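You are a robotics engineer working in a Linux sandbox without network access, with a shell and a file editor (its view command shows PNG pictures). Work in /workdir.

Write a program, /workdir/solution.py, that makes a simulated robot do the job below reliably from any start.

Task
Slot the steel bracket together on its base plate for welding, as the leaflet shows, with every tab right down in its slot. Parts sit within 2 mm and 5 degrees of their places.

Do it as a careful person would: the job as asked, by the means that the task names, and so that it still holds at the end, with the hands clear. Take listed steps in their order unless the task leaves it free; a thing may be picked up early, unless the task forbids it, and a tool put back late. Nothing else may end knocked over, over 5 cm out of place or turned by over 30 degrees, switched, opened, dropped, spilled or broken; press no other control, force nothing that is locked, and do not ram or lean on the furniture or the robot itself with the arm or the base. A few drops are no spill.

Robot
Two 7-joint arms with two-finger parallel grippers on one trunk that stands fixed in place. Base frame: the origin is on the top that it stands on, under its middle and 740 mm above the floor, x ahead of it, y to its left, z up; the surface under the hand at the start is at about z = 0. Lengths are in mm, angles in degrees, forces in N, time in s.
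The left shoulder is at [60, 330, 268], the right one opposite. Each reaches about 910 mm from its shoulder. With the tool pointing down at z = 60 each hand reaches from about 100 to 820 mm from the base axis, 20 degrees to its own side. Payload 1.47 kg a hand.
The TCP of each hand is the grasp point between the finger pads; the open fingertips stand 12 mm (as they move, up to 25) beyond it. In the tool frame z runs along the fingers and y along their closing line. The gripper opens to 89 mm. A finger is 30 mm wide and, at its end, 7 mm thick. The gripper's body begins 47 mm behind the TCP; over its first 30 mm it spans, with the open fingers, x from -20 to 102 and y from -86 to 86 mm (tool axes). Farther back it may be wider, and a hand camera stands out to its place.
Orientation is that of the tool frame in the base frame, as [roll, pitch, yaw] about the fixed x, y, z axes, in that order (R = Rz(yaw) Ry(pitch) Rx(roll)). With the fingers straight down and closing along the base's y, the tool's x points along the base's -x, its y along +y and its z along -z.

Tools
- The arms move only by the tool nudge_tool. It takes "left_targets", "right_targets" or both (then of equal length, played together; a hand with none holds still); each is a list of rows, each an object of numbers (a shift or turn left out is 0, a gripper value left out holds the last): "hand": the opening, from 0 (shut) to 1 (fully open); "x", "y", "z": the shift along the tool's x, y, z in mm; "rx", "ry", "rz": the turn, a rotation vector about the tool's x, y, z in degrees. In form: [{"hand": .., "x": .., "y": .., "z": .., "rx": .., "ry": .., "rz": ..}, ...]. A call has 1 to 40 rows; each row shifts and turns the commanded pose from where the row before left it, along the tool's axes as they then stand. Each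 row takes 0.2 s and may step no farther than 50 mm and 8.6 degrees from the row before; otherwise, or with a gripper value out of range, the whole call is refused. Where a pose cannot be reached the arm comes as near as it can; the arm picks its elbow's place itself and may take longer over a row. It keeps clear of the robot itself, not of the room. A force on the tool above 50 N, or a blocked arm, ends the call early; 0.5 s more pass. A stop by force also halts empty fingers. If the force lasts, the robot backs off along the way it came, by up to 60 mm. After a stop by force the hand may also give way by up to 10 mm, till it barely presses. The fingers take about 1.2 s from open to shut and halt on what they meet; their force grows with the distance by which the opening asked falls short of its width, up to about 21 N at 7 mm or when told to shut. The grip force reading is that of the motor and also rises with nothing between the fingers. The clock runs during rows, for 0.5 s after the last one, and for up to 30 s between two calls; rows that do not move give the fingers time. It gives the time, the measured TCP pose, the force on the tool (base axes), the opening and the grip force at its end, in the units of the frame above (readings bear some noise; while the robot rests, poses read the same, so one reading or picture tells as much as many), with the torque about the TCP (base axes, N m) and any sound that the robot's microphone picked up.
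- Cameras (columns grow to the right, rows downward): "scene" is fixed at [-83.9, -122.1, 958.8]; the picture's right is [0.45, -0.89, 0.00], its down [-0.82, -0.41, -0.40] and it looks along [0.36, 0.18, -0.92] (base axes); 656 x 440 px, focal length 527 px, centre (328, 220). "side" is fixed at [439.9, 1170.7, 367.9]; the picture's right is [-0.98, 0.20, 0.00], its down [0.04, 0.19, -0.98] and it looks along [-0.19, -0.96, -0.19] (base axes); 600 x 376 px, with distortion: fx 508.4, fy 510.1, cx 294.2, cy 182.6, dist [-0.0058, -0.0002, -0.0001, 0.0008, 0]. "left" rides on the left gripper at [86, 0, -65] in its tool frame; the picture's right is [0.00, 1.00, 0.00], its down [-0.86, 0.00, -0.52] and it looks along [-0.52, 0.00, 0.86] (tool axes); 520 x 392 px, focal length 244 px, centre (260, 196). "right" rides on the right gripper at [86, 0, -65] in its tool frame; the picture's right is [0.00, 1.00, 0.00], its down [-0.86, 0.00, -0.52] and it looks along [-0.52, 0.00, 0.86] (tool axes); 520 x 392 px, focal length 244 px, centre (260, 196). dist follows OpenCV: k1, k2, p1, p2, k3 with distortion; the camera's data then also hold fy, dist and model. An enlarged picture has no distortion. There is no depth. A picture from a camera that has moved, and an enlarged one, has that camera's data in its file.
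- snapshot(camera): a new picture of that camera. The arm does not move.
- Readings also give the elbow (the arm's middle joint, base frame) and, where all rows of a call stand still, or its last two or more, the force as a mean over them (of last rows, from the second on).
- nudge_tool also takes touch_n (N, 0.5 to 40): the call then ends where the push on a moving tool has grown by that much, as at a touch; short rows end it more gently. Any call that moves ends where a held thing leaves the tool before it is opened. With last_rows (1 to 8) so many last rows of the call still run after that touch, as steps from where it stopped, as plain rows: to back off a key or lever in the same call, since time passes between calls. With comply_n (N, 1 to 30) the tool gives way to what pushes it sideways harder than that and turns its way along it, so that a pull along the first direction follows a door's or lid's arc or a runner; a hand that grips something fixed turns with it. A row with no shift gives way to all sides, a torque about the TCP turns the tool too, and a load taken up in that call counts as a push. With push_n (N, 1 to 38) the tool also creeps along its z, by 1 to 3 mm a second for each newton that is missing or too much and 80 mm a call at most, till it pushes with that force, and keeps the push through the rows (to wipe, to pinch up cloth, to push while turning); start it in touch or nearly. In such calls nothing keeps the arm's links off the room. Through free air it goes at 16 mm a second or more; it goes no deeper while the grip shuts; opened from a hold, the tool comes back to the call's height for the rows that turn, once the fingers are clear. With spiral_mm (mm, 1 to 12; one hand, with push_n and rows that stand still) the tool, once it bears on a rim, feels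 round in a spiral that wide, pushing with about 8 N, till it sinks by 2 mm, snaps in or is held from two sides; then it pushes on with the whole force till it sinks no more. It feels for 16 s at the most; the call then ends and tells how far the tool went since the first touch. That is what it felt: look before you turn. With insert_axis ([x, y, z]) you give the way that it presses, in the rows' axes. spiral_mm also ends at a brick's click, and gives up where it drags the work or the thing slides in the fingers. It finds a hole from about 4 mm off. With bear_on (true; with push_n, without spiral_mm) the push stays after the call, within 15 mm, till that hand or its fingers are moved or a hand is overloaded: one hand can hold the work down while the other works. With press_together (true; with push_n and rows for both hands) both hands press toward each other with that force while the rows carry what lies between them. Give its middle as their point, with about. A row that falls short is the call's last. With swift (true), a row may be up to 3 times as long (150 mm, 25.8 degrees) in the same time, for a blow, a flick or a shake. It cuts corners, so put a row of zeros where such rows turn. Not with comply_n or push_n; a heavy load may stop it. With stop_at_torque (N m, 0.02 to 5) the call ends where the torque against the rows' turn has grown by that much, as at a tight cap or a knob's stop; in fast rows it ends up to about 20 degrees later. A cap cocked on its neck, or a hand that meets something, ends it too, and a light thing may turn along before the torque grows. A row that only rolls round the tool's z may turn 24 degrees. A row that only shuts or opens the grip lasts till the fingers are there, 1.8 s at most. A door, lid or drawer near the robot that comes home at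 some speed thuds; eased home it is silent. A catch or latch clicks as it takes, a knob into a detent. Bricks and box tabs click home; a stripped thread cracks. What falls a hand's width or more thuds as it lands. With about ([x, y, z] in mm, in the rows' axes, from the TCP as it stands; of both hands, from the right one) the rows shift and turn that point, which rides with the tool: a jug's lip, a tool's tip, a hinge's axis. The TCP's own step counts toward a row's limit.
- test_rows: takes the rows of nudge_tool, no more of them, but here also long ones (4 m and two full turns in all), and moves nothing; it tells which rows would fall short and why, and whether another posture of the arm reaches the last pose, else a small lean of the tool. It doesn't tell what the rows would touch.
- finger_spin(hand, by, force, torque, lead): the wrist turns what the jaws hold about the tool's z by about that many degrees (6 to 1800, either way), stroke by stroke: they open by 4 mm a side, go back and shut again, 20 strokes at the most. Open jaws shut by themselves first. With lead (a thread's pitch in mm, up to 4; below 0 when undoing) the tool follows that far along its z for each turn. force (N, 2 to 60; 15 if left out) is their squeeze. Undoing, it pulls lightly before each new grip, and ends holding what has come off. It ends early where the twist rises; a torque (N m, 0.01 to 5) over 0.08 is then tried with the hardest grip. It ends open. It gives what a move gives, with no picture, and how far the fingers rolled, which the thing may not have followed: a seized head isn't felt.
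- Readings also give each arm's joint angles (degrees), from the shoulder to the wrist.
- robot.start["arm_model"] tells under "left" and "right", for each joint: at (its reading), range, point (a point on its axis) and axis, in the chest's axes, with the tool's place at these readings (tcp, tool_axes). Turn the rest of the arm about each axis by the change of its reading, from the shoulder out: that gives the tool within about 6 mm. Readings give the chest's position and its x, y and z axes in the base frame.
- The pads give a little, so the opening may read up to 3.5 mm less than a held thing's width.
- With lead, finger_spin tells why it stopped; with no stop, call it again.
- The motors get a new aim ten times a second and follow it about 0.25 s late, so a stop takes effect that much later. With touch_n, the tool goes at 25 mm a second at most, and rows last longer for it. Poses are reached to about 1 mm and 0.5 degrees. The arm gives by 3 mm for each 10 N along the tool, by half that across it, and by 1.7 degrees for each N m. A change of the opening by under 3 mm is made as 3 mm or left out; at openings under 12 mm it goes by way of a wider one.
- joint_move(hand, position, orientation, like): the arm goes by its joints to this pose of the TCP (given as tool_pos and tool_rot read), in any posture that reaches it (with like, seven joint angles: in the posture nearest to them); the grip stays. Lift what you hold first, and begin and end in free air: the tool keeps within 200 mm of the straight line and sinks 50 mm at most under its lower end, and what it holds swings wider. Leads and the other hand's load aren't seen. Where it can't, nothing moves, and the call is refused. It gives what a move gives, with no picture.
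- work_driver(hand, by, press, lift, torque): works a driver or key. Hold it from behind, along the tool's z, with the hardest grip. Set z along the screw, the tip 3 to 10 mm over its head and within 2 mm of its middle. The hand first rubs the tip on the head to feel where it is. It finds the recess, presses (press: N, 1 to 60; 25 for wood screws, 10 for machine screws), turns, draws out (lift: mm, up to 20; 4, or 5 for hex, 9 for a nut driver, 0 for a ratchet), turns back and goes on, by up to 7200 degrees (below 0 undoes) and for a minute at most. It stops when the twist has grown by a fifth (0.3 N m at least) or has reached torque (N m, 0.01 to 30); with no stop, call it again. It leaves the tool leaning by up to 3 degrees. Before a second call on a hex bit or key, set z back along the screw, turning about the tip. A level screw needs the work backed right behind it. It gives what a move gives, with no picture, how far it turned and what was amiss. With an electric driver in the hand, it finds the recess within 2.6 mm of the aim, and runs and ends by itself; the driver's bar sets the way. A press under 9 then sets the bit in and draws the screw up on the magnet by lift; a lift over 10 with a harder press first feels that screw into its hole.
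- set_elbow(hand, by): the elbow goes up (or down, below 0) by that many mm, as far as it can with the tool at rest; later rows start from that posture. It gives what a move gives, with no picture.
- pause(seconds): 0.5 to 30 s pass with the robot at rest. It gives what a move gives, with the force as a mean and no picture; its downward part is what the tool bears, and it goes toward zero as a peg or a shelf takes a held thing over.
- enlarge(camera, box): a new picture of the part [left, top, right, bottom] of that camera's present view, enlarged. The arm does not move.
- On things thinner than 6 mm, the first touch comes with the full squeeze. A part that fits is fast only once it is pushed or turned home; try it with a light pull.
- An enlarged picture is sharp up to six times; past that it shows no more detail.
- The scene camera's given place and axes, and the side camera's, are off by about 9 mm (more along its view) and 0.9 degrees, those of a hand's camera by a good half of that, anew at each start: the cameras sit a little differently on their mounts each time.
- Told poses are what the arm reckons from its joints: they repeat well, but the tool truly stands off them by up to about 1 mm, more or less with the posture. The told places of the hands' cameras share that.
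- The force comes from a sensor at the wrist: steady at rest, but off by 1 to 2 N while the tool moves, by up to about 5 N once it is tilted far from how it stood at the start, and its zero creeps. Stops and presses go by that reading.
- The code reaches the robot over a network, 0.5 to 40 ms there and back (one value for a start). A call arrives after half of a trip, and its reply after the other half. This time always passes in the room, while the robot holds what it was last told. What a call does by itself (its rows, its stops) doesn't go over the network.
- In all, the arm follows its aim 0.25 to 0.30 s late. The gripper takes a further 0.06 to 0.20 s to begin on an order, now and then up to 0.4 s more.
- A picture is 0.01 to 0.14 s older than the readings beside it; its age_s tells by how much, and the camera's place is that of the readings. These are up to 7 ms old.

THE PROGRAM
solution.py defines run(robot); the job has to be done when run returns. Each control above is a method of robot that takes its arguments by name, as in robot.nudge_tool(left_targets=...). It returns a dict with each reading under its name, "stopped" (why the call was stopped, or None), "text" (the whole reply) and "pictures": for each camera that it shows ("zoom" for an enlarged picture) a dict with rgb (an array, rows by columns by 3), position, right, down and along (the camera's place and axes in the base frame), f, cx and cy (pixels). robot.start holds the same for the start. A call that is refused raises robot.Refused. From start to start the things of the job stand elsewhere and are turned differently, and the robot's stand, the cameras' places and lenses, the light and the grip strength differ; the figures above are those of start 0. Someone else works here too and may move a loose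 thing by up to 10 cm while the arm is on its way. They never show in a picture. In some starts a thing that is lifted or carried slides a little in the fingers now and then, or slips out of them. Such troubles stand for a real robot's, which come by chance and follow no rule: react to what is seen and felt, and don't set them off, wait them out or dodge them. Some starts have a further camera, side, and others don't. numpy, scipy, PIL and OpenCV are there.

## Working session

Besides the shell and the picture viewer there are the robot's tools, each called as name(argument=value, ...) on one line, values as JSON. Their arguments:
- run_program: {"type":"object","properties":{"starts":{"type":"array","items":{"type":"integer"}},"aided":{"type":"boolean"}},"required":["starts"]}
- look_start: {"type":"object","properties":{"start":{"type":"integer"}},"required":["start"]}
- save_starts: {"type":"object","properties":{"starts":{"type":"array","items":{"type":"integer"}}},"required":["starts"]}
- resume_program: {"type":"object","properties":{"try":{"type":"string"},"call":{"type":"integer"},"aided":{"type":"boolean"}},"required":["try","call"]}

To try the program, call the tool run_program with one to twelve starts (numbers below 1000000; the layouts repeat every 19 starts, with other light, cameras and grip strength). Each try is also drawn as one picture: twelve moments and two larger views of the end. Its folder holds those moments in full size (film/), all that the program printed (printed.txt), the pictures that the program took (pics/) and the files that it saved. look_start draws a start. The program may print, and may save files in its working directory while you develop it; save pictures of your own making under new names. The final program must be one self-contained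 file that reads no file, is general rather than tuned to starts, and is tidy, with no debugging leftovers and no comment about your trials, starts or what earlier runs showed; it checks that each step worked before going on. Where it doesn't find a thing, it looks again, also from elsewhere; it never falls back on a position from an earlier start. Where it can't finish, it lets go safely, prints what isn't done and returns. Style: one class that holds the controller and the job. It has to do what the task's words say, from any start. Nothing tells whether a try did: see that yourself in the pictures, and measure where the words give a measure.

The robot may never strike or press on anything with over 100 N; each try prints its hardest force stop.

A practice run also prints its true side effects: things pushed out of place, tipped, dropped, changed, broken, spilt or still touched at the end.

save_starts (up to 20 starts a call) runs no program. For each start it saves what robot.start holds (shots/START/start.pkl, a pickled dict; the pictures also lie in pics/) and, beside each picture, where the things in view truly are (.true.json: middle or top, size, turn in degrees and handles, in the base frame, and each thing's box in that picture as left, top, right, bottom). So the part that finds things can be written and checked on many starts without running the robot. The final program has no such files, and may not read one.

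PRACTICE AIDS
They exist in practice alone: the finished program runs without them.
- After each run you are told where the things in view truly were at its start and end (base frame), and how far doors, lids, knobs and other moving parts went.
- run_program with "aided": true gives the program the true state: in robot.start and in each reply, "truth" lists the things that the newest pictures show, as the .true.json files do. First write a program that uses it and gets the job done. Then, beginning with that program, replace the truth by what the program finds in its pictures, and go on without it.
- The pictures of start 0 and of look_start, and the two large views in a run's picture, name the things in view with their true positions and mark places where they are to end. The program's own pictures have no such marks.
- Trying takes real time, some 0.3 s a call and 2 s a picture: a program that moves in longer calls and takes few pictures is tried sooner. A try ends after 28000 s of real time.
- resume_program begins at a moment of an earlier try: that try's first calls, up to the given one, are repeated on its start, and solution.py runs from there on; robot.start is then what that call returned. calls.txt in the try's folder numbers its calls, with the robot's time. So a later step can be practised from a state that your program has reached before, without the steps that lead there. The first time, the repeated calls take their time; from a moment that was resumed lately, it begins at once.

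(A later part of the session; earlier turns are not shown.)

run_program(starts=[0,1,3,4,6,7,11,12,13,14,15,18], aided=true)

```text
start 0: the program ran to its end; ended at 15 s after 20 calls; force stops 0; side effects: none; picture: runs/007_start0/film.png
truly, at the start (base frame, mm): slotted base plate middle [199.0, 29.0, 5.0], turned 83.0 degrees; long web middle [260.0, 215.0, 40.0], turned 0.0 degrees; cross rib middle [260.0, 265.0, 44.0], turned 0.0 degrees; end plate middle [260.0, 315.0, 29.0], turned 0.0 degrees; cross rib middle [260.0, -115.0, 44.0], turned 0.0 degrees; end plate middle [260.0, -165.0, 29.0], turned 0.0 degrees; top plate middle [300.0, -247.0, 16.0], turned -6.0 degrees; round boss middle [87.0, -220.0, 15.0], turned 50.0 degrees; leaflet middle [548.0, 167.0, 133.0], turned -88.0 degrees; parts bin middle [600.0, -420.0, 35.0], turned -87.0 degrees; arc screen middle [780.0, 50.0, 194.0], turned 0.0 degrees
truly, at the end (base frame, mm): slotted base plate middle [199.0, 29.0, 5.0], turned 83.0 degrees; long web middle [260.0, 215.0, 40.0], turned 0.0 degrees; cross rib middle [260.0, 265.0, 44.0], turned 0.0 degrees; end plate middle [260.0, 315.0, 29.0], turned 0.0 degrees; cross rib middle [260.0, -115.0, 44.0], turned 0.0 degrees; end plate middle [260.0, -165.0, 29.0], turned 0.0 degrees; top plate middle [300.0, -247.0, 16.0], turned -6.0 degrees; round boss middle [87.0, -220.0, 15.0], turned 50.0 degrees; leaflet middle [548.0, 167.0, 133.0], turned -88.0 degrees; parts bin middle [600.0, -420.0, 35.0], turned -87.0 degrees; parts bin middle [600.0, 520.0, 35.0], turned -93.0 degrees
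100.0, 6.0, 76.0], 'yaw': 0.0, 'tilt': 0, 'foot_top_z': [6.0, 83.0]}, {'name': 'end plate', 'centre': [260.0, -165.0, 29.0], 'size': [64.0, 6.0, 45.0], 'yaw': 0.0, 'tilt': 0, 'foot_top_z': [6.0, 51.0]}, {'name': 'top plate', 'centre': [300.0, -247.0, 16.0], 'size': [92.0, 56.0, 8.0], 'yaw': -6.0, 'tilt': 0, 'foot_top_z': [12.0, 20.0]}, {'name': 'round boss', 'centre': [87.0, -220.0, 15.0], 'size': [32.0, 32.0, 29.0], 'yaw': 50.0, 'tilt': 0, 'foot_top_z': [0.0, 29.0]}, {'name': 'leaflet', 'centre': [548.0, 167.0, 133.0], 'size': [420.0, 193.0, 265.0], 'yaw': -88.0, 'tilt': 0, 'foot_top_z': [0.0, 265.0]}, {'name': 'parts bin', 'centre': [600.0, -420.0, 35.0], 'size': [200.0, 140.0, 70.0], 'yaw': -87.0, 'tilt': 0, 'foot_top_z': [0.0, 70.0]}, {'name': 'parts bin', 'centre': [600.0, 520.0, 35.0], 'size': [200.0, 140.0, 70.0], 'yaw': -93.0, 'tilt': 0, 'foot_top_z': [0.0, 70.0]}], 'pictures': {}}
{'stopped': None, 'text': 'every row is in reach', 'every row is in reach': '', 'truth': [{'name': 'slotted base plate', 'centre': [199.0, 29.0, 5.0], 'size': [190.0, 130.0, 10.0], 'yaw': 83.0, 'tilt': 0, 'foot_top_z': [0.0, 10.0]}, {'name': 'long web', 'centre': [260.0, 215.0, 40.0], 'size': [140.0, 6.0, 69.0], 'yaw': 0.0, 'tilt': 0, 'foot_top_z': [6.0, 75.0]}, {'name': 'cross rib', 'centre': [260.0, 265.0, 44.0], 'size': [100.0, 6.0, 76.0], 'yaw': 0.0, 'tilt': 0, 'foot_top_z': [6.0, 83.0]}, {'name': 'end plate', 'centre': [260.0, 315.0, 29.0], 'size': [64.0, 6.0, 45.0], 'yaw': 0.0, 'tilt': 0, 'foot_top_z': [6.0, 51.0]}, {'name': 'cross rib', 'centre': [260.0, -115.0, 44.0], 'size': [100.0, 6.0, 76.0], 'yaw': 0.0, 'tilt': 0, 'foot_top_z': [6.0, 83.0]}, {'name': 'end plate', 'centre': [260.0, -165.0, 29.0], 'size': [64.0, 6.0, 45.0], 'yaw': 0.0, 'tilt': 0, 'foot_top_z': [6.0, 51.0]}, {'name':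 'top plate', 'centre': [300.0, -247.0, 16.0], 'size': [92.0, 56.0, 8.0], 'yaw': -6.0, 'tilt': 0, 'foot_top_z': [12.0, 20.0]}, {'name': 'round boss', 'centre': [87.0, -220.0, 15.0], 'size': [32.0, 32.0, 29.0], 'yaw': 50.0, 'tilt': 0, 'foot_top_z': [0.0, 29.0]}, {'name': 'leaflet', 'centre': [548.0, 167.0, 133.0], 'size': [420.0, 193.0, 265.0], 'yaw': -88.0, 'tilt': 0, 'foot_top_z': [0.0, 265.0]}, {'name': 'parts bin', 'centre': [600.0, -420.0, 35.0], 'size': [200.0, 140.0, 70.0], 'yaw': -87.0, 'tilt': 0, 'foot_top_z': [0.0, 70.0]}, {'name': 'parts bin', 'centre': [600.0, 520.0, 35.0], 'size': [200.0, 140.0, 70.0], 'yaw': -93.0, 'tilt': 0, 'foot_top_z': [0.0, 70.0]}], 'pictures': {}}

start 1: the program ran to its end; ended at 17 s after 20 calls; force stops 0; side effects: none; picture: runs/007_start1/film.png
truly, at the start (base frame, mm): slotted base plate middle [240.0, 79.0, 5.0], turned 162.0 degrees; long web middle [310.0, 265.0, 40.0], turned 0.0 degrees; cross rib middle [310.0, 315.0, 44.0], turned 0.0 degrees; end plate middle [310.0, 365.0, 29.0], turned 0.0 degrees; cross rib middle [310.0, -65.0, 44.0], turned 0.0 degrees; end plate middle [310.0, -115.0, 29.0], turned 0.0 degrees; top plate middle [350.0, -200.0, 16.0], turned 0.0 degrees; round boss middle [431.0, 118.0, 15.0], turned 106.0 degrees; leaflet middle [584.0, 86.0, 133.0], turned -91.0 degrees
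truly, at the end (base frame, mm): slotted base plate middle [240.0, 79.0, 5.0], turned 162.0 degrees; long web middle [310.0, 265.0, 40.0], turned 0.0 degrees; cross rib middle [310.0, 315.0, 44.0], turned 0.0 degrees; end plate middle [310.0, 365.0, 29.0], turned 0.0 degrees; cross rib middle [310.0, -65.0, 44.0], turned 0.0 degrees; end plate middle [310.0, -115.0, 29.0], turned 0.0 degrees; top plate middle [350.0, -200.0, 16.0], turned 0.0 degrees; round boss middle [431.0, 118.0, 15.0], turned 106.0 degrees; leaflet middle [584.0, 86.0, 133.0], turned -91.0 degrees; parts bin middle [650.0, -370.0, 35.0], turned -87.0 degrees
, 'size': [100.0, 6.0, 76.0], 'yaw': 0.0, 'tilt': 0, 'foot_top_z': [6.0, 83.0]}, {'name': 'end plate', 'centre': [310.0, 365.0, 29.0], 'size': [64.0, 6.0, 45.0], 'yaw': 0.0, 'tilt': 0, 'foot_top_z': [6.0, 51.0]}, {'name': 'cross rib', 'centre': [310.0, -65.0, 44.0], 'size': [100.0, 6.0, 76.0], 'yaw': 0.0, 'tilt': 0, 'foot_top_z': [6.0, 83.0]}, {'name': 'end plate', 'centre': [310.0, -115.0, 29.0], 'size': [64.0, 6.0, 45.0], 'yaw': 0.0, 'tilt': 0, 'foot_top_z': [6.0, 51.0]}, {'name': 'top plate', 'centre': [350.0, -200.0, 16.0], 'size': [92.0, 56.0, 8.0], 'yaw': 0.0, 'tilt': 0, 'foot_top_z': [12.0, 20.0]}, {'name': 'round boss', 'centre': [431.0, 118.0, 15.0], 'size': [32.0, 32.0, 29.0], 'yaw': 106.0, 'tilt': 0, 'foot_top_z': [0.0, 29.0]}, {'name': 'leaflet', 'centre': [584.0, 86.0, 133.0], 'size': [420.0, 193.0, 265.0], 'yaw': -91.0, 'tilt': 0, 'foot_top_z': [0.0, 265.0]}, {'name': 'parts bin', 'centre': [650.0, -370.0, 35.0], 'size': [200.0, 140.0, 70.0], 'yaw': -87.0, 'tilt': 0, 'foot_top_z': [0.0, 70.0]}], 'pictures': {}}
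{'stopped': None, 'text': 'every row is in reach', 'every row is in reach': '', 'truth': [{'name': 'slotted base plate', 'centre': [240.0, 79.0, 5.0], 'size': [190.0, 130.0, 10.0], 'yaw': 162.0, 'tilt': 0, 'foot_top_z': [0.0, 10.0]}, {'name': 'long web', 'centre': [310.0, 265.0, 40.0], 'size': [140.0, 6.0, 69.0], 'yaw': 0.0, 'tilt': 0, 'foot_top_z': [6.0, 75.0]}, {'name': 'cross rib', 'centre': [310.0, 315.0, 44.0], 'size': [100.0, 6.0, 76.0], 'yaw': 0.0, 'tilt': 0, 'foot_top_z': [6.0, 83.0]}, {'name': 'end plate', 'centre': [310.0, 365.0, 29.0], 'size': [64.0, 6.0, 45.0], 'yaw': 0.0, 'tilt': 0, 'foot_top_z': [6.0, 51.0]}, {'name': 'cross rib', 'centre': [310.0, -65.0, 44.0], 'size': [100.0, 6.0, 76.0], 'yaw': 0.0, 'tilt': 0, 'foot_top_z': [6.0, 83.0]}, {'name': 'end plate', 'centre': [310.0, -115.0, 29.0], 'size': [64.0, 6.0, 45.0], 'yaw': 0.0, 'tilt': 0, 'foot_top_z': [6.0, 51.0]}, {'name': 'top plate', 'centre': [350.0, -200.0, 16.0], 'size': [92.0, 56.0, 8.0], 'yaw': 0.0, 'tilt': 0, 'foot_top_z': [12.0, 20.0]}, {'name': 'round boss', 'centre': [431.0, 118.0, 15.0], 'size': [32.0, 32.0, 29.0], 'yaw': 106.0, 'tilt': 0, 'foot_top_z': [0.0, 29.0]}, {'name': 'leaflet', 'centre': [584.0, 86.0, 133.0], 'size': [420.0, 193.0, 265.0], 'yaw': -91.0, 'tilt': 0, 'foot_top_z': [0.0, 265.0]}, {'name': 'parts bin', 'centre': [650.0, -370.0, 35.0], 'size': [200.0, 140.0, 70.0], 'yaw': -87.0, 'tilt': 0, 'foot_top_z': [0.0, 70.0]}], 'pictures': {}}

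start 3: the program ran to its end; ended at 15 s after 20 calls; force stops 0; side effects: none; picture: runs/007_start3/film.png
truly, at the start (base frame, mm): slotted base plate middle [310.0, 112.0, 5.0], turned 124.0 degrees; long web middle [310.0, 265.0, 40.0], turned 0.0 degrees; cross rib middle [310.0, 315.0, 44.0], turned 0.0 degrees; end plate middle [310.0, 365.0, 29.0], turned 0.0 degrees; cross rib middle [310.0, -65.0, 44.0], turned 0.0 degrees; end plate middle [310.0, -115.0, 29.0], turned 0.0 degrees; top plate middle [359.0, -201.0, 16.0], turned -1.0 degrees; round boss middle [159.0, -216.0, 15.0], turned -166.0 degrees; leaflet middle [577.0, 41.0, 133.0], turned -83.0 degrees; parts bin middle [650.0, 570.0, 35.0], turned -93.0 degrees; arc screen middle [830.0, 100.0, 194.0], turned 0.0 degrees
truly, at the end (base frame, mm): slotted base plate middle [310.0, 112.0, 5.0], turned 124.0 degrees; long web middle [310.0, 265.0, 40.0], turned 0.0 degrees; cross rib middle [310.0, 315.0, 44.0], turned 0.0 degrees; end plate middle [310.0, 365.0, 29.0], turned 0.0 degrees; cross rib middle [310.0, -65.0, 44.0], turned 0.0 degrees; end plate middle [310.0, -115.0, 29.0], turned 0.0 degrees; top plate middle [359.0, -201.0, 16.0], turned -1.0 degrees; round boss middle [159.0, -216.0, 15.0], turned -166.0 degrees; parts bin middle [650.0, -370.0, 35.0], turned -87.0 degrees; leaflet middle [577.0, 41.0, 133.0], turned -83.0 degrees
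': [100.0, 6.0, 76.0], 'yaw': 0.0, 'tilt': 0, 'foot_top_z': [6.0, 83.0]}, {'name': 'end plate', 'centre': [310.0, 365.0, 29.0], 'size': [64.0, 6.0, 45.0], 'yaw': 0.0, 'tilt': 0, 'foot_top_z': [6.0, 51.0]}, {'name': 'cross rib', 'centre': [310.0, -65.0, 44.0], 'size': [100.0, 6.0, 76.0], 'yaw': 0.0, 'tilt': 0, 'foot_top_z': [6.0, 83.0]}, {'name': 'end plate', 'centre': [310.0, -115.0, 29.0], 'size': [64.0, 6.0, 45.0], 'yaw': 0.0, 'tilt': 0, 'foot_top_z': [6.0, 51.0]}, {'name': 'top plate', 'centre': [359.0, -201.0, 16.0], 'size': [92.0, 56.0, 8.0], 'yaw': -1.0, 'tilt': 0, 'foot_top_z': [12.0, 20.0]}, {'name': 'round boss', 'centre': [159.0, -216.0, 15.0], 'size': [32.0, 32.0, 29.0], 'yaw': -166.0, 'tilt': 0, 'foot_top_z': [0.0, 29.0]}, {'name': 'parts bin', 'centre': [650.0, -370.0, 35.0], 'size': [200.0, 140.0, 70.0], 'yaw': -87.0, 'tilt': 0, 'foot_top_z': [0.0, 70.0]}, {'name': 'leaflet', 'centre': [577.0, 41.0, 133.0], 'size': [420.0, 193.0, 265.0], 'yaw': -83.0, 'tilt': 0, 'foot_top_z': [0.0, 265.0]}], 'pictures': {}}
{'stopped': None, 'text': 'every row is in reach', 'every row is in reach': '', 'truth': [{'name': 'slotted base plate', 'centre': [310.0, 112.0, 5.0], 'size': [190.0, 130.0, 10.0], 'yaw': 124.0, 'tilt': 0, 'foot_top_z': [0.0, 10.0]}, {'name': 'long web', 'centre': [310.0, 265.0, 40.0], 'size': [140.0, 6.0, 69.0], 'yaw': 0.0, 'tilt': 0, 'foot_top_z': [6.0, 75.0]}, {'name': 'cross rib', 'centre': [310.0, 315.0, 44.0], 'size': [100.0, 6.0, 76.0], 'yaw': 0.0, 'tilt': 0, 'foot_top_z': [6.0, 83.0]}, {'name': 'end plate', 'centre': [310.0, 365.0, 29.0], 'size': [64.0, 6.0, 45.0], 'yaw': 0.0, 'tilt': 0, 'foot_top_z': [6.0, 51.0]}, {'name': 'cross rib', 'centre': [310.0, -65.0, 44.0], 'size': [100.0, 6.0, 76.0], 'yaw': 0.0, 'tilt': 0, 'foot_top_z': [6.0, 83.0]},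 {'name': 'end plate', 'centre': [310.0, -115.0, 29.0], 'size': [64.0, 6.0, 45.0], 'yaw': 0.0, 'tilt': 0, 'foot_top_z': [6.0, 51.0]}, {'name': 'top plate', 'centre': [359.0, -201.0, 16.0], 'size': [92.0, 56.0, 8.0], 'yaw': -1.0, 'tilt': 0, 'foot_top_z': [12.0, 20.0]}, {'name': 'round boss', 'centre': [159.0, -216.0, 15.0], 'size': [32.0, 32.0, 29.0], 'yaw': -166.0, 'tilt': 0, 'foot_top_z': [0.0, 29.0]}, {'name': 'parts bin', 'centre': [650.0, -370.0, 35.0], 'size': [200.0, 140.0, 70.0], 'yaw': -87.0, 'tilt': 0, 'foot_top_z': [0.0, 70.0]}, {'name': 'leaflet', 'centre': [577.0, 41.0, 133.0], 'size': [420.0, 193.0, 265.0], 'yaw': -83.0, 'tilt': 0, 'foot_top_z': [0.0, 265.0]}], 'pictures': {}}

start 4: the program ran to its end; ended at 14 s after 20 calls; force stops 0; side effects: none; picture: runs/007_start4/film.png
truly, at the start (base frame, mm): slotted base plate middle [280.0, -40.0, 5.0], turned -166.0 degrees; long web middle [210.0, 165.0, 40.0], turned 0.0 degrees; cross rib middle [210.0, 215.0, 44.0], turned 0.0 degrees; end plate middle [210.0, 265.0, 29.0], turned 0.0 degrees; cross rib middle [210.0, -165.0, 44.0], turned 0.0 degrees; end plate middle [210.0, -215.0, 29.0], turned 0.0 degrees; top plate middle [250.0, -300.0, 16.0], turned 0.0 degrees; round boss middle [111.0, -124.0, 15.0], turned 147.0 degrees; leaflet middle [512.0, 17.0, 133.0], turned -88.0 degrees; arc screen middle [730.0, 0.0, 194.0], turned 0.0 degrees; parts bin middle [550.0, -470.0, 35.0], turned -87.0 degrees
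truly, at the end (base frame, mm): slotted base plate middle [280.0, -40.0, 5.0], turned -166.0 degrees; long web middle [210.0, 165.0, 40.0], turned 0.0 degrees; cross rib middle [210.0, 215.0, 44.0], turned 0.0 degrees; end plate middle [210.0, 265.0, 29.0], turned 0.0 degrees; cross rib middle [210.0, -165.0, 44.0], turned 0.0 degrees; end plate middle [210.0, -215.0, 29.0], turned 0.0 degrees; top plate middle [250.0, -300.0, 16.0], turned 0.0 degrees; round boss middle [111.0, -124.0, 15.0], turned 147.0 degrees; parts bin middle [550.0, 470.0, 35.0], turned -93.0 degrees; parts bin middle [550.0, -470.0, 35.0], turned -87.0 degrees; leaflet middle [512.0, 17.0, 133.0], turned -88.0 degrees
.0, 6.0, 76.0], 'yaw': 0.0, 'tilt': 0, 'foot_top_z': [6.0, 83.0]}, {'name': 'end plate', 'centre': [210.0, -215.0, 29.0], 'size': [64.0, 6.0, 45.0], 'yaw': 0.0, 'tilt': 0, 'foot_top_z': [6.0, 51.0]}, {'name': 'top plate', 'centre': [250.0, -300.0, 16.0], 'size': [92.0, 56.0, 8.0], 'yaw': 0.0, 'tilt': 0, 'foot_top_z': [12.0, 20.0]}, {'name': 'round boss', 'centre': [111.0, -124.0, 15.0], 'size': [32.0, 32.0, 29.0], 'yaw': 147.0, 'tilt': 0, 'foot_top_z': [0.0, 29.0]}, {'name': 'parts bin', 'centre': [550.0, 470.0, 35.0], 'size': [200.0, 140.0, 70.0], 'yaw': -93.0, 'tilt': 0, 'foot_top_z': [0.0, 70.0]}, {'name': 'parts bin', 'centre': [550.0, -470.0, 35.0], 'size': [200.0, 140.0, 70.0], 'yaw': -87.0, 'tilt': 0, 'foot_top_z': [0.0, 70.0]}, {'name': 'leaflet', 'centre': [512.0, 17.0, 133.0], 'size': [420.0, 193.0, 265.0], 'yaw': -88.0, 'tilt': 0, 'foot_top_z': [0.0, 265.0]}], 'pictures': {}}
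{'stopped': None, 'text': 'every row is in reach', 'every row is in reach': '', 'truth': [{'name': 'slotted base plate', 'centre': [280.0, -40.0, 5.0], 'size': [190.0, 130.0, 10.0], 'yaw': -166.0, 'tilt': 0, 'foot_top_z': [0.0, 10.0]}, {'name': 'long web', 'centre': [210.0, 165.0, 40.0], 'size': [140.0, 6.0, 69.0], 'yaw': 0.0, 'tilt': 0, 'foot_top_z': [6.0, 75.0]}, {'name': 'cross rib', 'centre': [210.0, 215.0, 44.0], 'size': [100.0, 6.0, 76.0], 'yaw': 0.0, 'tilt': 0, 'foot_top_z': [6.0, 83.0]}, {'name': 'end plate', 'centre': [210.0, 265.0, 29.0], 'size': [64.0, 6.0, 45.0], 'yaw': 0.0, 'tilt': 0, 'foot_top_z': [6.0, 51.0]}, {'name': 'cross rib', 'centre': [210.0, -165.0, 44.0], 'size': [100.0, 6.0, 76.0], 'yaw': 0.0, 'tilt': 0, 'foot_top_z': [6.0, 83.0]}, {'name': 'end plate', 'centre': [210.0, -215.0, 29.0], 'size': [64.0, 6.0, 45.0], 'yaw': 0.0, 'tilt': 0, 'foot_top_z': [6.0, 51.0]}, {'name': 'top plate', 'centre': [250.0, -300.0, 16.0], 'size': [92.0, 56.0, 8.0], 'yaw': 0.0, 'tilt': 0, 'foot_top_z': [12.0, 20.0]}, {'name': 'round boss', 'centre': [111.0, -124.0, 15.0], 'size': [32.0, 32.0, 29.0], 'yaw': 147.0, 'tilt': 0, 'foot_top_z': [0.0, 29.0]}, {'name': 'parts bin', 'centre': [550.0, 470.0, 35.0], 'size': [200.0, 140.0, 70.0], 'yaw': -93.0, 'tilt': 0, 'foot_top_z': [0.0, 70.0]}, {'name': 'parts bin', 'centre': [550.0, -470.0, 35.0], 'size': [200.0, 140.0, 70.0], 'yaw': -87.0, 'tilt': 0, 'foot_top_z': [0.0, 70.0]}, {'name': 'leaflet', 'centre': [512.0, 17.0, 133.0], 'size': [420.0, 193.0, 265.0], 'yaw': -88.0, 'tilt': 0, 'foot_top_z': [0.0, 265.0]}], 'pictures': {}}

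start 6: the program ran to its end; ended at 12 s after 20 calls; force stops 0; side effects: none; picture: runs/007_start6/film.png
truly, at the start (base frame, mm): slotted base plate middle [238.0, 86.0, 5.0], turned -25.0 degrees; long web middle [310.0, 265.0, 40.0], turned 0.0 degrees; cross rib middle [310.0, 315.0, 44.0], turned 0.0 degrees; end plate middle [310.0, 365.0, 29.0], turned 0.0 degrees; cross rib middle [310.0, -65.0, 44.0], turned 0.0 degrees; end plate middle [310.0, -115.0, 29.0], turned 0.0 degrees; top plate middle [350.0, -200.0, 16.0], turned 0.0 degrees; round boss middle [366.0, -322.0, 15.0], turned -57.0 degrees; leaflet middle [556.0, 71.0, 133.0], turned -81.0 degrees; parts bin middle [650.0, -370.0, 35.0], turned -87.0 degrees
truly, at the end (base frame, mm): slotted base plate middle [238.0, 86.0, 5.0], turned -25.0 degrees; long web middle [310.0, 265.0, 40.0], turned 0.0 degrees; cross rib middle [310.0, 315.0, 44.0], turned 0.0 degrees; end plate middle [310.0, 365.0, 29.0], turned 0.0 degrees; cross rib middle [310.0, -65.0, 44.0], turned 0.0 degrees; end plate middle [310.0, -115.0, 29.0], turned 0.0 degrees; top plate middle [350.0, -200.0, 16.0], turned 0.0 degrees; round boss middle [366.0, -322.0, 15.0], turned -57.0 degrees; leaflet middle [556.0, 71.0, 133.0], turned -81.0 degrees; parts bin middle [650.0, -370.0, 35.0], turned -87.0 degrees
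'size': [100.0, 6.0, 76.0], 'yaw': 0.0, 'tilt': 0, 'foot_top_z': [6.0, 83.0]}, {'name': 'end plate', 'centre': [310.0, 365.0, 29.0], 'size': [64.0, 6.0, 45.0], 'yaw': 0.0, 'tilt': 0, 'foot_top_z': [6.0, 51.0]}, {'name': 'cross rib', 'centre': [310.0, -65.0, 44.0], 'size': [100.0, 6.0, 76.0], 'yaw': 0.0, 'tilt': 0, 'foot_top_z': [6.0, 83.0]}, {'name': 'end plate', 'centre': [310.0, -115.0, 29.0], 'size': [64.0, 6.0, 45.0], 'yaw': 0.0, 'tilt': 0, 'foot_top_z': [6.0, 51.0]}, {'name': 'top plate', 'centre': [350.0, -200.0, 16.0], 'size': [92.0, 56.0, 8.0], 'yaw': 0.0, 'tilt': 0, 'foot_top_z': [12.0, 20.0]}, {'name': 'round boss', 'centre': [366.0, -322.0, 15.0], 'size': [32.0, 32.0, 29.0], 'yaw': -57.0, 'tilt': 0, 'foot_top_z': [0.0, 29.0]}, {'name': 'leaflet', 'centre': [556.0, 71.0, 133.0], 'size': [420.0, 193.0, 265.0], 'yaw': -81.0, 'tilt': 0, 'foot_top_z': [0.0, 265.0]}, {'name': 'parts bin', 'centre': [650.0, -370.0, 35.0], 'size': [200.0, 140.0, 70.0], 'yaw': -87.0, 'tilt': 0, 'foot_top_z': [0.0, 70.0]}], 'pictures': {}}
{'stopped': None, 'text': 'every row is in reach', 'every row is in reach': '', 'truth': [{'name': 'slotted base plate', 'centre': [238.0, 86.0, 5.0], 'size': [190.0, 130.0, 10.0], 'yaw': -25.0, 'tilt': 0, 'foot_top_z': [0.0, 10.0]}, {'name': 'long web', 'centre': [310.0, 265.0, 40.0], 'size': [140.0, 6.0, 69.0], 'yaw': 0.0, 'tilt': 0, 'foot_top_z': [6.0, 75.0]}, {'name': 'cross rib', 'centre': [310.0, 315.0, 44.0], 'size': [100.0, 6.0, 76.0], 'yaw': 0.0, 'tilt': 0, 'foot_top_z': [6.0, 83.0]}, {'name': 'end plate', 'centre': [310.0, 365.0, 29.0], 'size': [64.0, 6.0, 45.0], 'yaw': 0.0, 'tilt': 0, 'foot_top_z': [6.0, 51.0]}, {'name': 'cross rib', 'centre': [310.0, -65.0, 44.0], 'size': [100.0, 6.0, 76.0], 'yaw': 0.0, 'tilt': 0, 'foot_top_z': [6.0, 83.0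]}, {'name': 'end plate', 'centre': [310.0, -115.0, 29.0], 'size': [64.0, 6.0, 45.0], 'yaw': 0.0, 'tilt': 0, 'foot_top_z': [6.0, 51.0]}, {'name': 'top plate', 'centre': [350.0, -200.0, 16.0], 'size': [92.0, 56.0, 8.0], 'yaw': 0.0, 'tilt': 0, 'foot_top_z': [12.0, 20.0]}, {'name': 'round boss', 'centre': [366.0, -322.0, 15.0], 'size': [32.0, 32.0, 29.0], 'yaw': -57.0, 'tilt': 0, 'foot_top_z': [0.0, 29.0]}, {'name': 'leaflet', 'centre': [556.0, 71.0, 133.0], 'size': [420.0, 193.0, 265.0], 'yaw': -81.0, 'tilt': 0, 'foot_top_z': [0.0, 265.0]}, {'name': 'parts bin', 'centre': [650.0, -370.0, 35.0], 'size': [200.0, 140.0, 70.0], 'yaw': -87.0, 'tilt': 0, 'foot_top_z': [0.0, 70.0]}], 'pictures': {}}

start 7: the program ran to its end; ended at 16 s after 20 calls; force stops 0; side effects: none; picture: runs/007_start7/film.png
truly, at the start (base frame, mm): slotted base plate middle [250.0, 108.0, 5.0], turned 123.0 degrees; long web middle [260.0, 265.0, 40.0], turned 0.0 degrees; cross rib middle [260.0, 315.0, 44.0], turned 0.0 degrees; end plate middle [260.0, 365.0, 29.0], turned 0.0 degrees; cross rib middle [260.0, -65.0, 44.0], turned 0.0 degrees; end plate middle [260.0, -115.0, 29.0], turned 0.0 degrees; top plate middle [304.0, -204.0, 16.0], turned 1.0 degrees; round boss middle [248.0, -322.0, 15.0], turned 13.0 degrees; leaflet middle [502.0, 153.0, 133.0], turned -86.0 degrees; parts bin middle [600.0, -370.0, 35.0], turned -87.0 degrees; arc screen middle [780.0, 100.0, 194.0], turned 0.0 degrees
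truly, at the end (base frame, mm): slotted base plate middle [250.0, 108.0, 5.0], turned 123.0 degrees; long web middle [260.0, 265.0, 40.0], turned 0.0 degrees; cross rib middle [260.0, 315.0, 44.0], turned 0.0 degrees; end plate middle [260.0, 365.0, 29.0], turned 0.0 degrees; cross rib middle [260.0, -65.0, 44.0], turned 0.0 degrees; end plate middle [260.0, -115.0, 29.0], turned 0.0 degrees; top plate middle [304.0, -204.0, 16.0], turned 1.0 degrees; round boss middle [248.0, -322.0, 15.0], turned 13.0 degrees; leaflet middle [502.0, 153.0, 133.0], turned -86.0 degrees; parts bin middle [600.0, -370.0, 35.0], turned -87.0 degrees
size': [100.0, 6.0, 76.0], 'yaw': 0.0, 'tilt': 0, 'foot_top_z': [6.0, 83.0]}, {'name': 'end plate', 'centre': [260.0, 365.0, 29.0], 'size': [64.0, 6.0, 45.0], 'yaw': 0.0, 'tilt': 0, 'foot_top_z': [6.0, 51.0]}, {'name': 'cross rib', 'centre': [260.0, -65.0, 44.0], 'size': [100.0, 6.0, 76.0], 'yaw': 0.0, 'tilt': 0, 'foot_top_z': [6.0, 83.0]}, {'name': 'end plate', 'centre': [260.0, -115.0, 29.0], 'size': [64.0, 6.0, 45.0], 'yaw': 0.0, 'tilt': 0, 'foot_top_z': [6.0, 51.0]}, {'name': 'top plate', 'centre': [304.0, -204.0, 16.0], 'size': [92.0, 56.0, 8.0], 'yaw': 1.0, 'tilt': 0, 'foot_top_z': [12.0, 20.0]}, {'name': 'round boss', 'centre': [248.0, -322.0, 15.0], 'size': [32.0, 32.0, 29.0], 'yaw': 13.0, 'tilt': 0, 'foot_top_z': [0.0, 29.0]}, {'name': 'leaflet', 'centre': [502.0, 153.0, 133.0], 'size': [420.0, 193.0, 265.0], 'yaw': -86.0, 'tilt': 0, 'foot_top_z': [0.0, 265.0]}, {'name': 'parts bin', 'centre': [600.0, -370.0, 35.0], 'size': [200.0, 140.0, 70.0], 'yaw': -87.0, 'tilt': 0, 'foot_top_z': [0.0, 70.0]}], 'pictures': {}}
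{'stopped': None, 'text': 'every row is in reach', 'every row is in reach': '', 'truth': [{'name': 'slotted base plate', 'centre': [250.0, 108.0, 5.0], 'size': [190.0, 130.0, 10.0], 'yaw': 123.0, 'tilt': 0, 'foot_top_z': [0.0, 10.0]}, {'name': 'long web', 'centre': [260.0, 265.0, 40.0], 'size': [140.0, 6.0, 69.0], 'yaw': 0.0, 'tilt': 0, 'foot_top_z': [6.0, 75.0]}, {'name': 'cross rib', 'centre': [260.0, 315.0, 44.0], 'size': [100.0, 6.0, 76.0], 'yaw': 0.0, 'tilt': 0, 'foot_top_z': [6.0, 83.0]}, {'name': 'end plate', 'centre': [260.0, 365.0, 29.0], 'size': [64.0, 6.0, 45.0], 'yaw': 0.0, 'tilt': 0, 'foot_top_z': [6.0, 51.0]}, {'name': 'cross rib', 'centre': [260.0, -65.0, 44.0], 'size': [100.0, 6.0, 76.0], 'yaw': 0.0, 'tilt': 0, 'foot_top_z': [6.0, 83.0]}, {'name': 'end plate', 'centre': [260.0, -115.0, 29.0], 'size': [64.0, 6.0, 45.0], 'yaw': 0.0, 'tilt': 0, 'foot_top_z': [6.0, 51.0]}, {'name': 'top plate', 'centre': [304.0, -204.0, 16.0], 'size': [92.0, 56.0, 8.0], 'yaw': 1.0, 'tilt': 0, 'foot_top_z': [12.0, 20.0]}, {'name': 'round boss', 'centre': [248.0, -322.0, 15.0], 'size': [32.0, 32.0, 29.0], 'yaw': 13.0, 'tilt': 0, 'foot_top_z': [0.0, 29.0]}, {'name': 'leaflet', 'centre': [502.0, 153.0, 133.0], 'size': [420.0, 193.0, 265.0], 'yaw': -86.0, 'tilt': 0, 'foot_top_z': [0.0, 265.0]}, {'name': 'parts bin', 'centre': [600.0, -370.0, 35.0], 'size': [200.0, 140.0, 70.0], 'yaw': -87.0, 'tilt': 0, 'foot_top_z': [0.0, 70.0]}], 'pictures': {}}

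start 11: the program ran to its end; ended at 14 s after 20 calls; force stops 0; side effects: none; picture: runs/007_start11/film.png
truly, at the start (base frame, mm): slotted base plate middle [291.0, 98.0, 5.0], turned -59.0 degrees; long web middle [310.0, 265.0, 40.0], turned 0.0 degrees; cross rib middle [310.0, 315.0, 44.0], turned 0.0 degrees; end plate middle [310.0, 365.0, 29.0], turned 0.0 degrees; cross rib middle [310.0, -65.0, 44.0], turned 0.0 degrees; end plate middle [310.0, -115.0, 29.0], turned 0.0 degrees; top plate middle [345.0, -205.0, 16.0], turned 7.0 degrees; round boss middle [238.0, -144.0, 15.0], turned 150.0 degrees; leaflet middle [613.0, 80.0, 133.0], turned -88.0 degrees; arc screen middle [830.0, 100.0, 194.0], turned 0.0 degrees; parts bin middle [650.0, -370.0, 35.0], turned -87.0 degrees; parts bin middle [650.0, 570.0, 35.0], turned -93.0 degrees
truly, at the end (base frame, mm): slotted base plate middle [291.0, 98.0, 5.0], turned -59.0 degrees; long web middle [310.0, 265.0, 40.0], turned 0.0 degrees; cross rib middle [310.0, 315.0, 44.0], turned 0.0 degrees; end plate middle [310.0, 365.0, 29.0], turned 0.0 degrees; cross rib middle [310.0, -65.0, 44.0], turned 0.0 degrees; end plate middle [310.0, -115.0, 29.0], turned 0.0 degrees; top plate middle [345.0, -205.0, 16.0], turned 7.0 degrees; round boss middle [238.0, -144.0, 15.0], turned 150.0 degrees; parts bin middle [650.0, -370.0, 35.0], turned -87.0 degrees; leaflet middle [613.0, 80.0, 133.0], turned -88.0 degrees
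'size': [100.0, 6.0, 76.0], 'yaw': 0.0, 'tilt': 0, 'foot_top_z': [6.0, 83.0]}, {'name': 'end plate', 'centre': [310.0, 365.0, 29.0], 'size': [64.0, 6.0, 45.0], 'yaw': 0.0, 'tilt': 0, 'foot_top_z': [6.0, 51.0]}, {'name': 'cross rib', 'centre': [310.0, -65.0, 44.0], 'size': [100.0, 6.0, 76.0], 'yaw': 0.0, 'tilt': 0, 'foot_top_z': [6.0, 83.0]}, {'name': 'end plate', 'centre': [310.0, -115.0, 29.0], 'size': [64.0, 6.0, 45.0], 'yaw': 0.0, 'tilt': 0, 'foot_top_z': [6.0, 51.0]}, {'name': 'top plate', 'centre': [345.0, -205.0, 16.0], 'size': [92.0, 56.0, 8.0], 'yaw': 7.0, 'tilt': 0, 'foot_top_z': [12.0, 20.0]}, {'name': 'round boss', 'centre': [238.0, -144.0, 15.0], 'size': [32.0, 32.0, 29.0], 'yaw': 150.0, 'tilt': 0, 'foot_top_z': [0.0, 29.0]}, {'name': 'parts bin', 'centre': [650.0, -370.0, 35.0], 'size': [200.0, 140.0, 70.0], 'yaw': -87.0, 'tilt': 0, 'foot_top_z': [0.0, 70.0]}, {'name': 'leaflet', 'centre': [613.0, 80.0, 133.0], 'size': [420.0, 193.0, 265.0], 'yaw': -88.0, 'tilt': 0, 'foot_top_z': [0.0, 265.0]}], 'pictures': {}}
{'stopped': None, 'text': 'every row is in reach', 'every row is in reach': '', 'truth': [{'name': 'slotted base plate', 'centre': [291.0, 98.0, 5.0], 'size': [190.0, 130.0, 10.0], 'yaw': -59.0, 'tilt': 0, 'foot_top_z': [0.0, 10.0]}, {'name': 'long web', 'centre': [310.0, 265.0, 40.0], 'size': [140.0, 6.0, 69.0], 'yaw': 0.0, 'tilt': 0, 'foot_top_z': [6.0, 75.0]}, {'name': 'cross rib', 'centre': [310.0, 315.0, 44.0], 'size': [100.0, 6.0, 76.0], 'yaw': 0.0, 'tilt': 0, 'foot_top_z': [6.0, 83.0]}, {'name': 'end plate', 'centre': [310.0, 365.0, 29.0], 'size': [64.0, 6.0, 45.0], 'yaw': 0.0, 'tilt': 0, 'foot_top_z': [6.0, 51.0]}, {'name': 'cross rib', 'centre': [310.0, -65.0, 44.0], 'size': [100.0, 6.0, 76.0], 'yaw': 0.0, 'tilt': 0, 'foot_top_z': [6.0, 83.0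]}, {'name': 'end plate', 'centre': [310.0, -115.0, 29.0], 'size': [64.0, 6.0, 45.0], 'yaw': 0.0, 'tilt': 0, 'foot_top_z': [6.0, 51.0]}, {'name': 'top plate', 'centre': [345.0, -205.0, 16.0], 'size': [92.0, 56.0, 8.0], 'yaw': 7.0, 'tilt': 0, 'foot_top_z': [12.0, 20.0]}, {'name': 'round boss', 'centre': [238.0, -144.0, 15.0], 'size': [32.0, 32.0, 29.0], 'yaw': 150.0, 'tilt': 0, 'foot_top_z': [0.0, 29.0]}, {'name': 'parts bin', 'centre': [650.0, -370.0, 35.0], 'size': [200.0, 140.0, 70.0], 'yaw': -87.0, 'tilt': 0, 'foot_top_z': [0.0, 70.0]}, {'name': 'leaflet', 'centre': [613.0, 80.0, 133.0], 'size': [420.0, 193.0, 265.0], 'yaw': -88.0, 'tilt': 0, 'foot_top_z': [0.0, 265.0]}], 'pictures': {}}

start 12: the program ran to its end; ended at 14 s after 20 calls; force stops 0; side effects: none; picture: runs/007_start12/film.png
truly, at the start (base frame, mm): slotted base plate middle [202.0, 57.0, 5.0], turned -134.0 degrees; long web middle [260.0, 215.0, 40.0], turned 0.0 degrees; cross rib middle [260.0, 265.0, 44.0], turned 0.0 degrees; end plate middle [260.0, 315.0, 29.0], turned 0.0 degrees; cross rib middle [260.0, -115.0, 44.0], turned 0.0 degrees; end plate middle [260.0, -165.0, 29.0], turned 0.0 degrees; top plate middle [300.0, -250.0, 16.0], turned 0.0 degrees; round boss middle [379.0, -88.0, 15.0], turned -86.0 degrees; leaflet middle [562.0, 46.0, 133.0], turned -92.0 degrees; parts bin middle [600.0, -420.0, 35.0], turned -87.0 degrees; arc screen middle [780.0, 50.0, 194.0], turned 0.0 degrees
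truly, at the end (base frame, mm): slotted base plate middle [202.0, 57.0, 5.0], turned -134.0 degrees; long web middle [260.0, 215.0, 40.0], turned 0.0 degrees; cross rib middle [260.0, 265.0, 44.0], turned 0.0 degrees; end plate middle [260.0, 315.0, 29.0], turned 0.0 degrees; cross rib middle [260.0, -115.0, 44.0], turned 0.0 degrees; end plate middle [260.0, -165.0, 29.0], turned 0.0 degrees; top plate middle [300.0, -250.0, 16.0], turned 0.0 degrees; round boss middle [379.0, -88.0, 15.0], turned -86.0 degrees; parts bin middle [600.0, -420.0, 35.0], turned -87.0 degrees; leaflet middle [562.0, 46.0, 133.0], turned -92.0 degrees; parts bin middle [600.0, 520.0, 35.0], turned -93.0 degrees
100.0, 6.0, 76.0], 'yaw': 0.0, 'tilt': 0, 'foot_top_z': [6.0, 83.0]}, {'name': 'end plate', 'centre': [260.0, -165.0, 29.0], 'size': [64.0, 6.0, 45.0], 'yaw': 0.0, 'tilt': 0, 'foot_top_z': [6.0, 51.0]}, {'name': 'top plate', 'centre': [300.0, -250.0, 16.0], 'size': [92.0, 56.0, 8.0], 'yaw': 0.0, 'tilt': 0, 'foot_top_z': [12.0, 20.0]}, {'name': 'round boss', 'centre': [379.0, -88.0, 15.0], 'size': [32.0, 32.0, 29.0], 'yaw': -86.0, 'tilt': 0, 'foot_top_z': [0.0, 29.0]}, {'name': 'parts bin', 'centre': [600.0, -420.0, 35.0], 'size': [200.0, 140.0, 70.0], 'yaw': -87.0, 'tilt': 0, 'foot_top_z': [0.0, 70.0]}, {'name': 'leaflet', 'centre': [562.0, 46.0, 133.0], 'size': [420.0, 193.0, 265.0], 'yaw': -92.0, 'tilt': 0, 'foot_top_z': [0.0, 265.0]}, {'name': 'parts bin', 'centre': [600.0, 520.0, 35.0], 'size': [200.0, 140.0, 70.0], 'yaw': -93.0, 'tilt': 0, 'foot_top_z': [0.0, 70.0]}], 'pictures': {}}
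{'stopped': None, 'text': 'every row is in reach', 'every row is in reach': '', 'truth': [{'name': 'slotted base plate', 'centre': [202.0, 57.0, 5.0], 'size': [190.0, 130.0, 10.0], 'yaw': -134.0, 'tilt': 0, 'foot_top_z': [0.0, 10.0]}, {'name': 'long web', 'centre': [260.0, 215.0, 40.0], 'size': [140.0, 6.0, 69.0], 'yaw': 0.0, 'tilt': 0, 'foot_top_z': [6.0, 75.0]}, {'name': 'cross rib', 'centre': [260.0, 265.0, 44.0], 'size': [100.0, 6.0, 76.0], 'yaw': 0.0, 'tilt': 0, 'foot_top_z': [6.0, 83.0]}, {'name': 'end plate', 'centre': [260.0, 315.0, 29.0], 'size': [64.0, 6.0, 45.0], 'yaw': 0.0, 'tilt': 0, 'foot_top_z': [6.0, 51.0]}, {'name': 'cross rib', 'centre': [260.0, -115.0, 44.0], 'size': [100.0, 6.0, 76.0], 'yaw': 0.0, 'tilt': 0, 'foot_top_z': [6.0, 83.0]}, {'name': 'end plate', 'centre': [260.0, -165.0, 29.0], 'size': [64.0, 6.0, 45.0], 'yaw': 0.0, 'tilt': 0, 'foot_top_z': [6.0, 51.0]}, {'name': 'top plate', 'centre': [300.0, -250.0, 16.0], 'size': [92.0, 56.0, 8.0], 'yaw': 0.0, 'tilt': 0, 'foot_top_z': [12.0, 20.0]}, {'name': 'round boss', 'centre': [379.0, -88.0, 15.0], 'size': [32.0, 32.0, 29.0], 'yaw': -86.0, 'tilt': 0, 'foot_top_z': [0.0, 29.0]}, {'name': 'parts bin', 'centre': [600.0, -420.0, 35.0], 'size': [200.0, 140.0, 70.0], 'yaw': -87.0, 'tilt': 0, 'foot_top_z': [0.0, 70.0]}, {'name': 'leaflet', 'centre': [562.0, 46.0, 133.0], 'size': [420.0, 193.0, 265.0], 'yaw': -92.0, 'tilt': 0, 'foot_top_z': [0.0, 265.0]}, {'name': 'parts bin', 'centre': [600.0, 520.0, 35.0], 'size': [200.0, 140.0, 70.0], 'yaw': -93.0, 'tilt': 0, 'foot_top_z': [0.0, 70.0]}], 'pictures': {}}

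start 13: the program ran to its end; ended at 13 s after 20 calls; force stops 0; side effects: none; picture: runs/007_start13/film.png
truly, at the start (base frame, mm): slotted base plate middle [260.0, 79.0, 5.0], turned -56.0 degrees; long web middle [260.0, 215.0, 40.0], turned 0.0 degrees; cross rib middle [260.0, 265.0, 44.0], turned 0.0 degrees; end plate middle [260.0, 315.0, 29.0], turned 0.0 degrees; cross rib middle [260.0, -115.0, 44.0], turned 0.0 degrees; end plate middle [260.0, -165.0, 29.0], turned 0.0 degrees; top plate middle [300.0, -250.0, 16.0], turned 0.0 degrees; round boss middle [136.0, -180.0, 15.0], turned -166.0 degrees; leaflet middle [533.0, 9.0, 133.0], turned -89.0 degrees; parts bin middle [600.0, -420.0, 35.0], turned -87.0 degrees; arc screen middle [780.0, 50.0, 194.0], turned 0.0 degrees; parts bin middle [600.0, 520.0, 35.0], turned -93.0 degrees
truly, at the end (base frame, mm): slotted base plate middle [260.0, 79.0, 5.0], turned -56.0 degrees; long web middle [260.0, 215.0, 40.0], turned 0.0 degrees; cross rib middle [260.0, 265.0, 44.0], turned 0.0 degrees; end plate middle [260.0, 315.0, 29.0], turned 0.0 degrees; cross rib middle [260.0, -115.0, 44.0], turned 0.0 degrees; end plate middle [260.0, -165.0, 29.0], turned 0.0 degrees; top plate middle [300.0, -250.0, 16.0], turned 0.0 degrees; round boss middle [136.0, -180.0, 15.0], turned -166.0 degrees; parts bin middle [600.0, -420.0, 35.0], turned -87.0 degrees; parts bin middle [600.0, 520.0, 35.0], turned -93.0 degrees; leaflet middle [533.0, 9.0, 133.0], turned -89.0 degrees
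00.0, 6.0, 76.0], 'yaw': 0.0, 'tilt': 0, 'foot_top_z': [6.0, 83.0]}, {'name': 'end plate', 'centre': [260.0, -165.0, 29.0], 'size': [64.0, 6.0, 45.0], 'yaw': 0.0, 'tilt': 0, 'foot_top_z': [6.0, 51.0]}, {'name': 'top plate', 'centre': [300.0, -250.0, 16.0], 'size': [92.0, 56.0, 8.0], 'yaw': 0.0, 'tilt': 0, 'foot_top_z': [12.0, 20.0]}, {'name': 'round boss', 'centre': [136.0, -180.0, 15.0], 'size': [32.0, 32.0, 29.0], 'yaw': -166.0, 'tilt': 0, 'foot_top_z': [0.0, 29.0]}, {'name': 'parts bin', 'centre': [600.0, -420.0, 35.0], 'size': [200.0, 140.0, 70.0], 'yaw': -87.0, 'tilt': 0, 'foot_top_z': [0.0, 70.0]}, {'name': 'parts bin', 'centre': [600.0, 520.0, 35.0], 'size': [200.0, 140.0, 70.0], 'yaw': -93.0, 'tilt': 0, 'foot_top_z': [0.0, 70.0]}, {'name': 'leaflet', 'centre': [533.0, 9.0, 133.0], 'size': [420.0, 193.0, 265.0], 'yaw': -89.0, 'tilt': 0, 'foot_top_z': [0.0, 265.0]}], 'pictures': {}}
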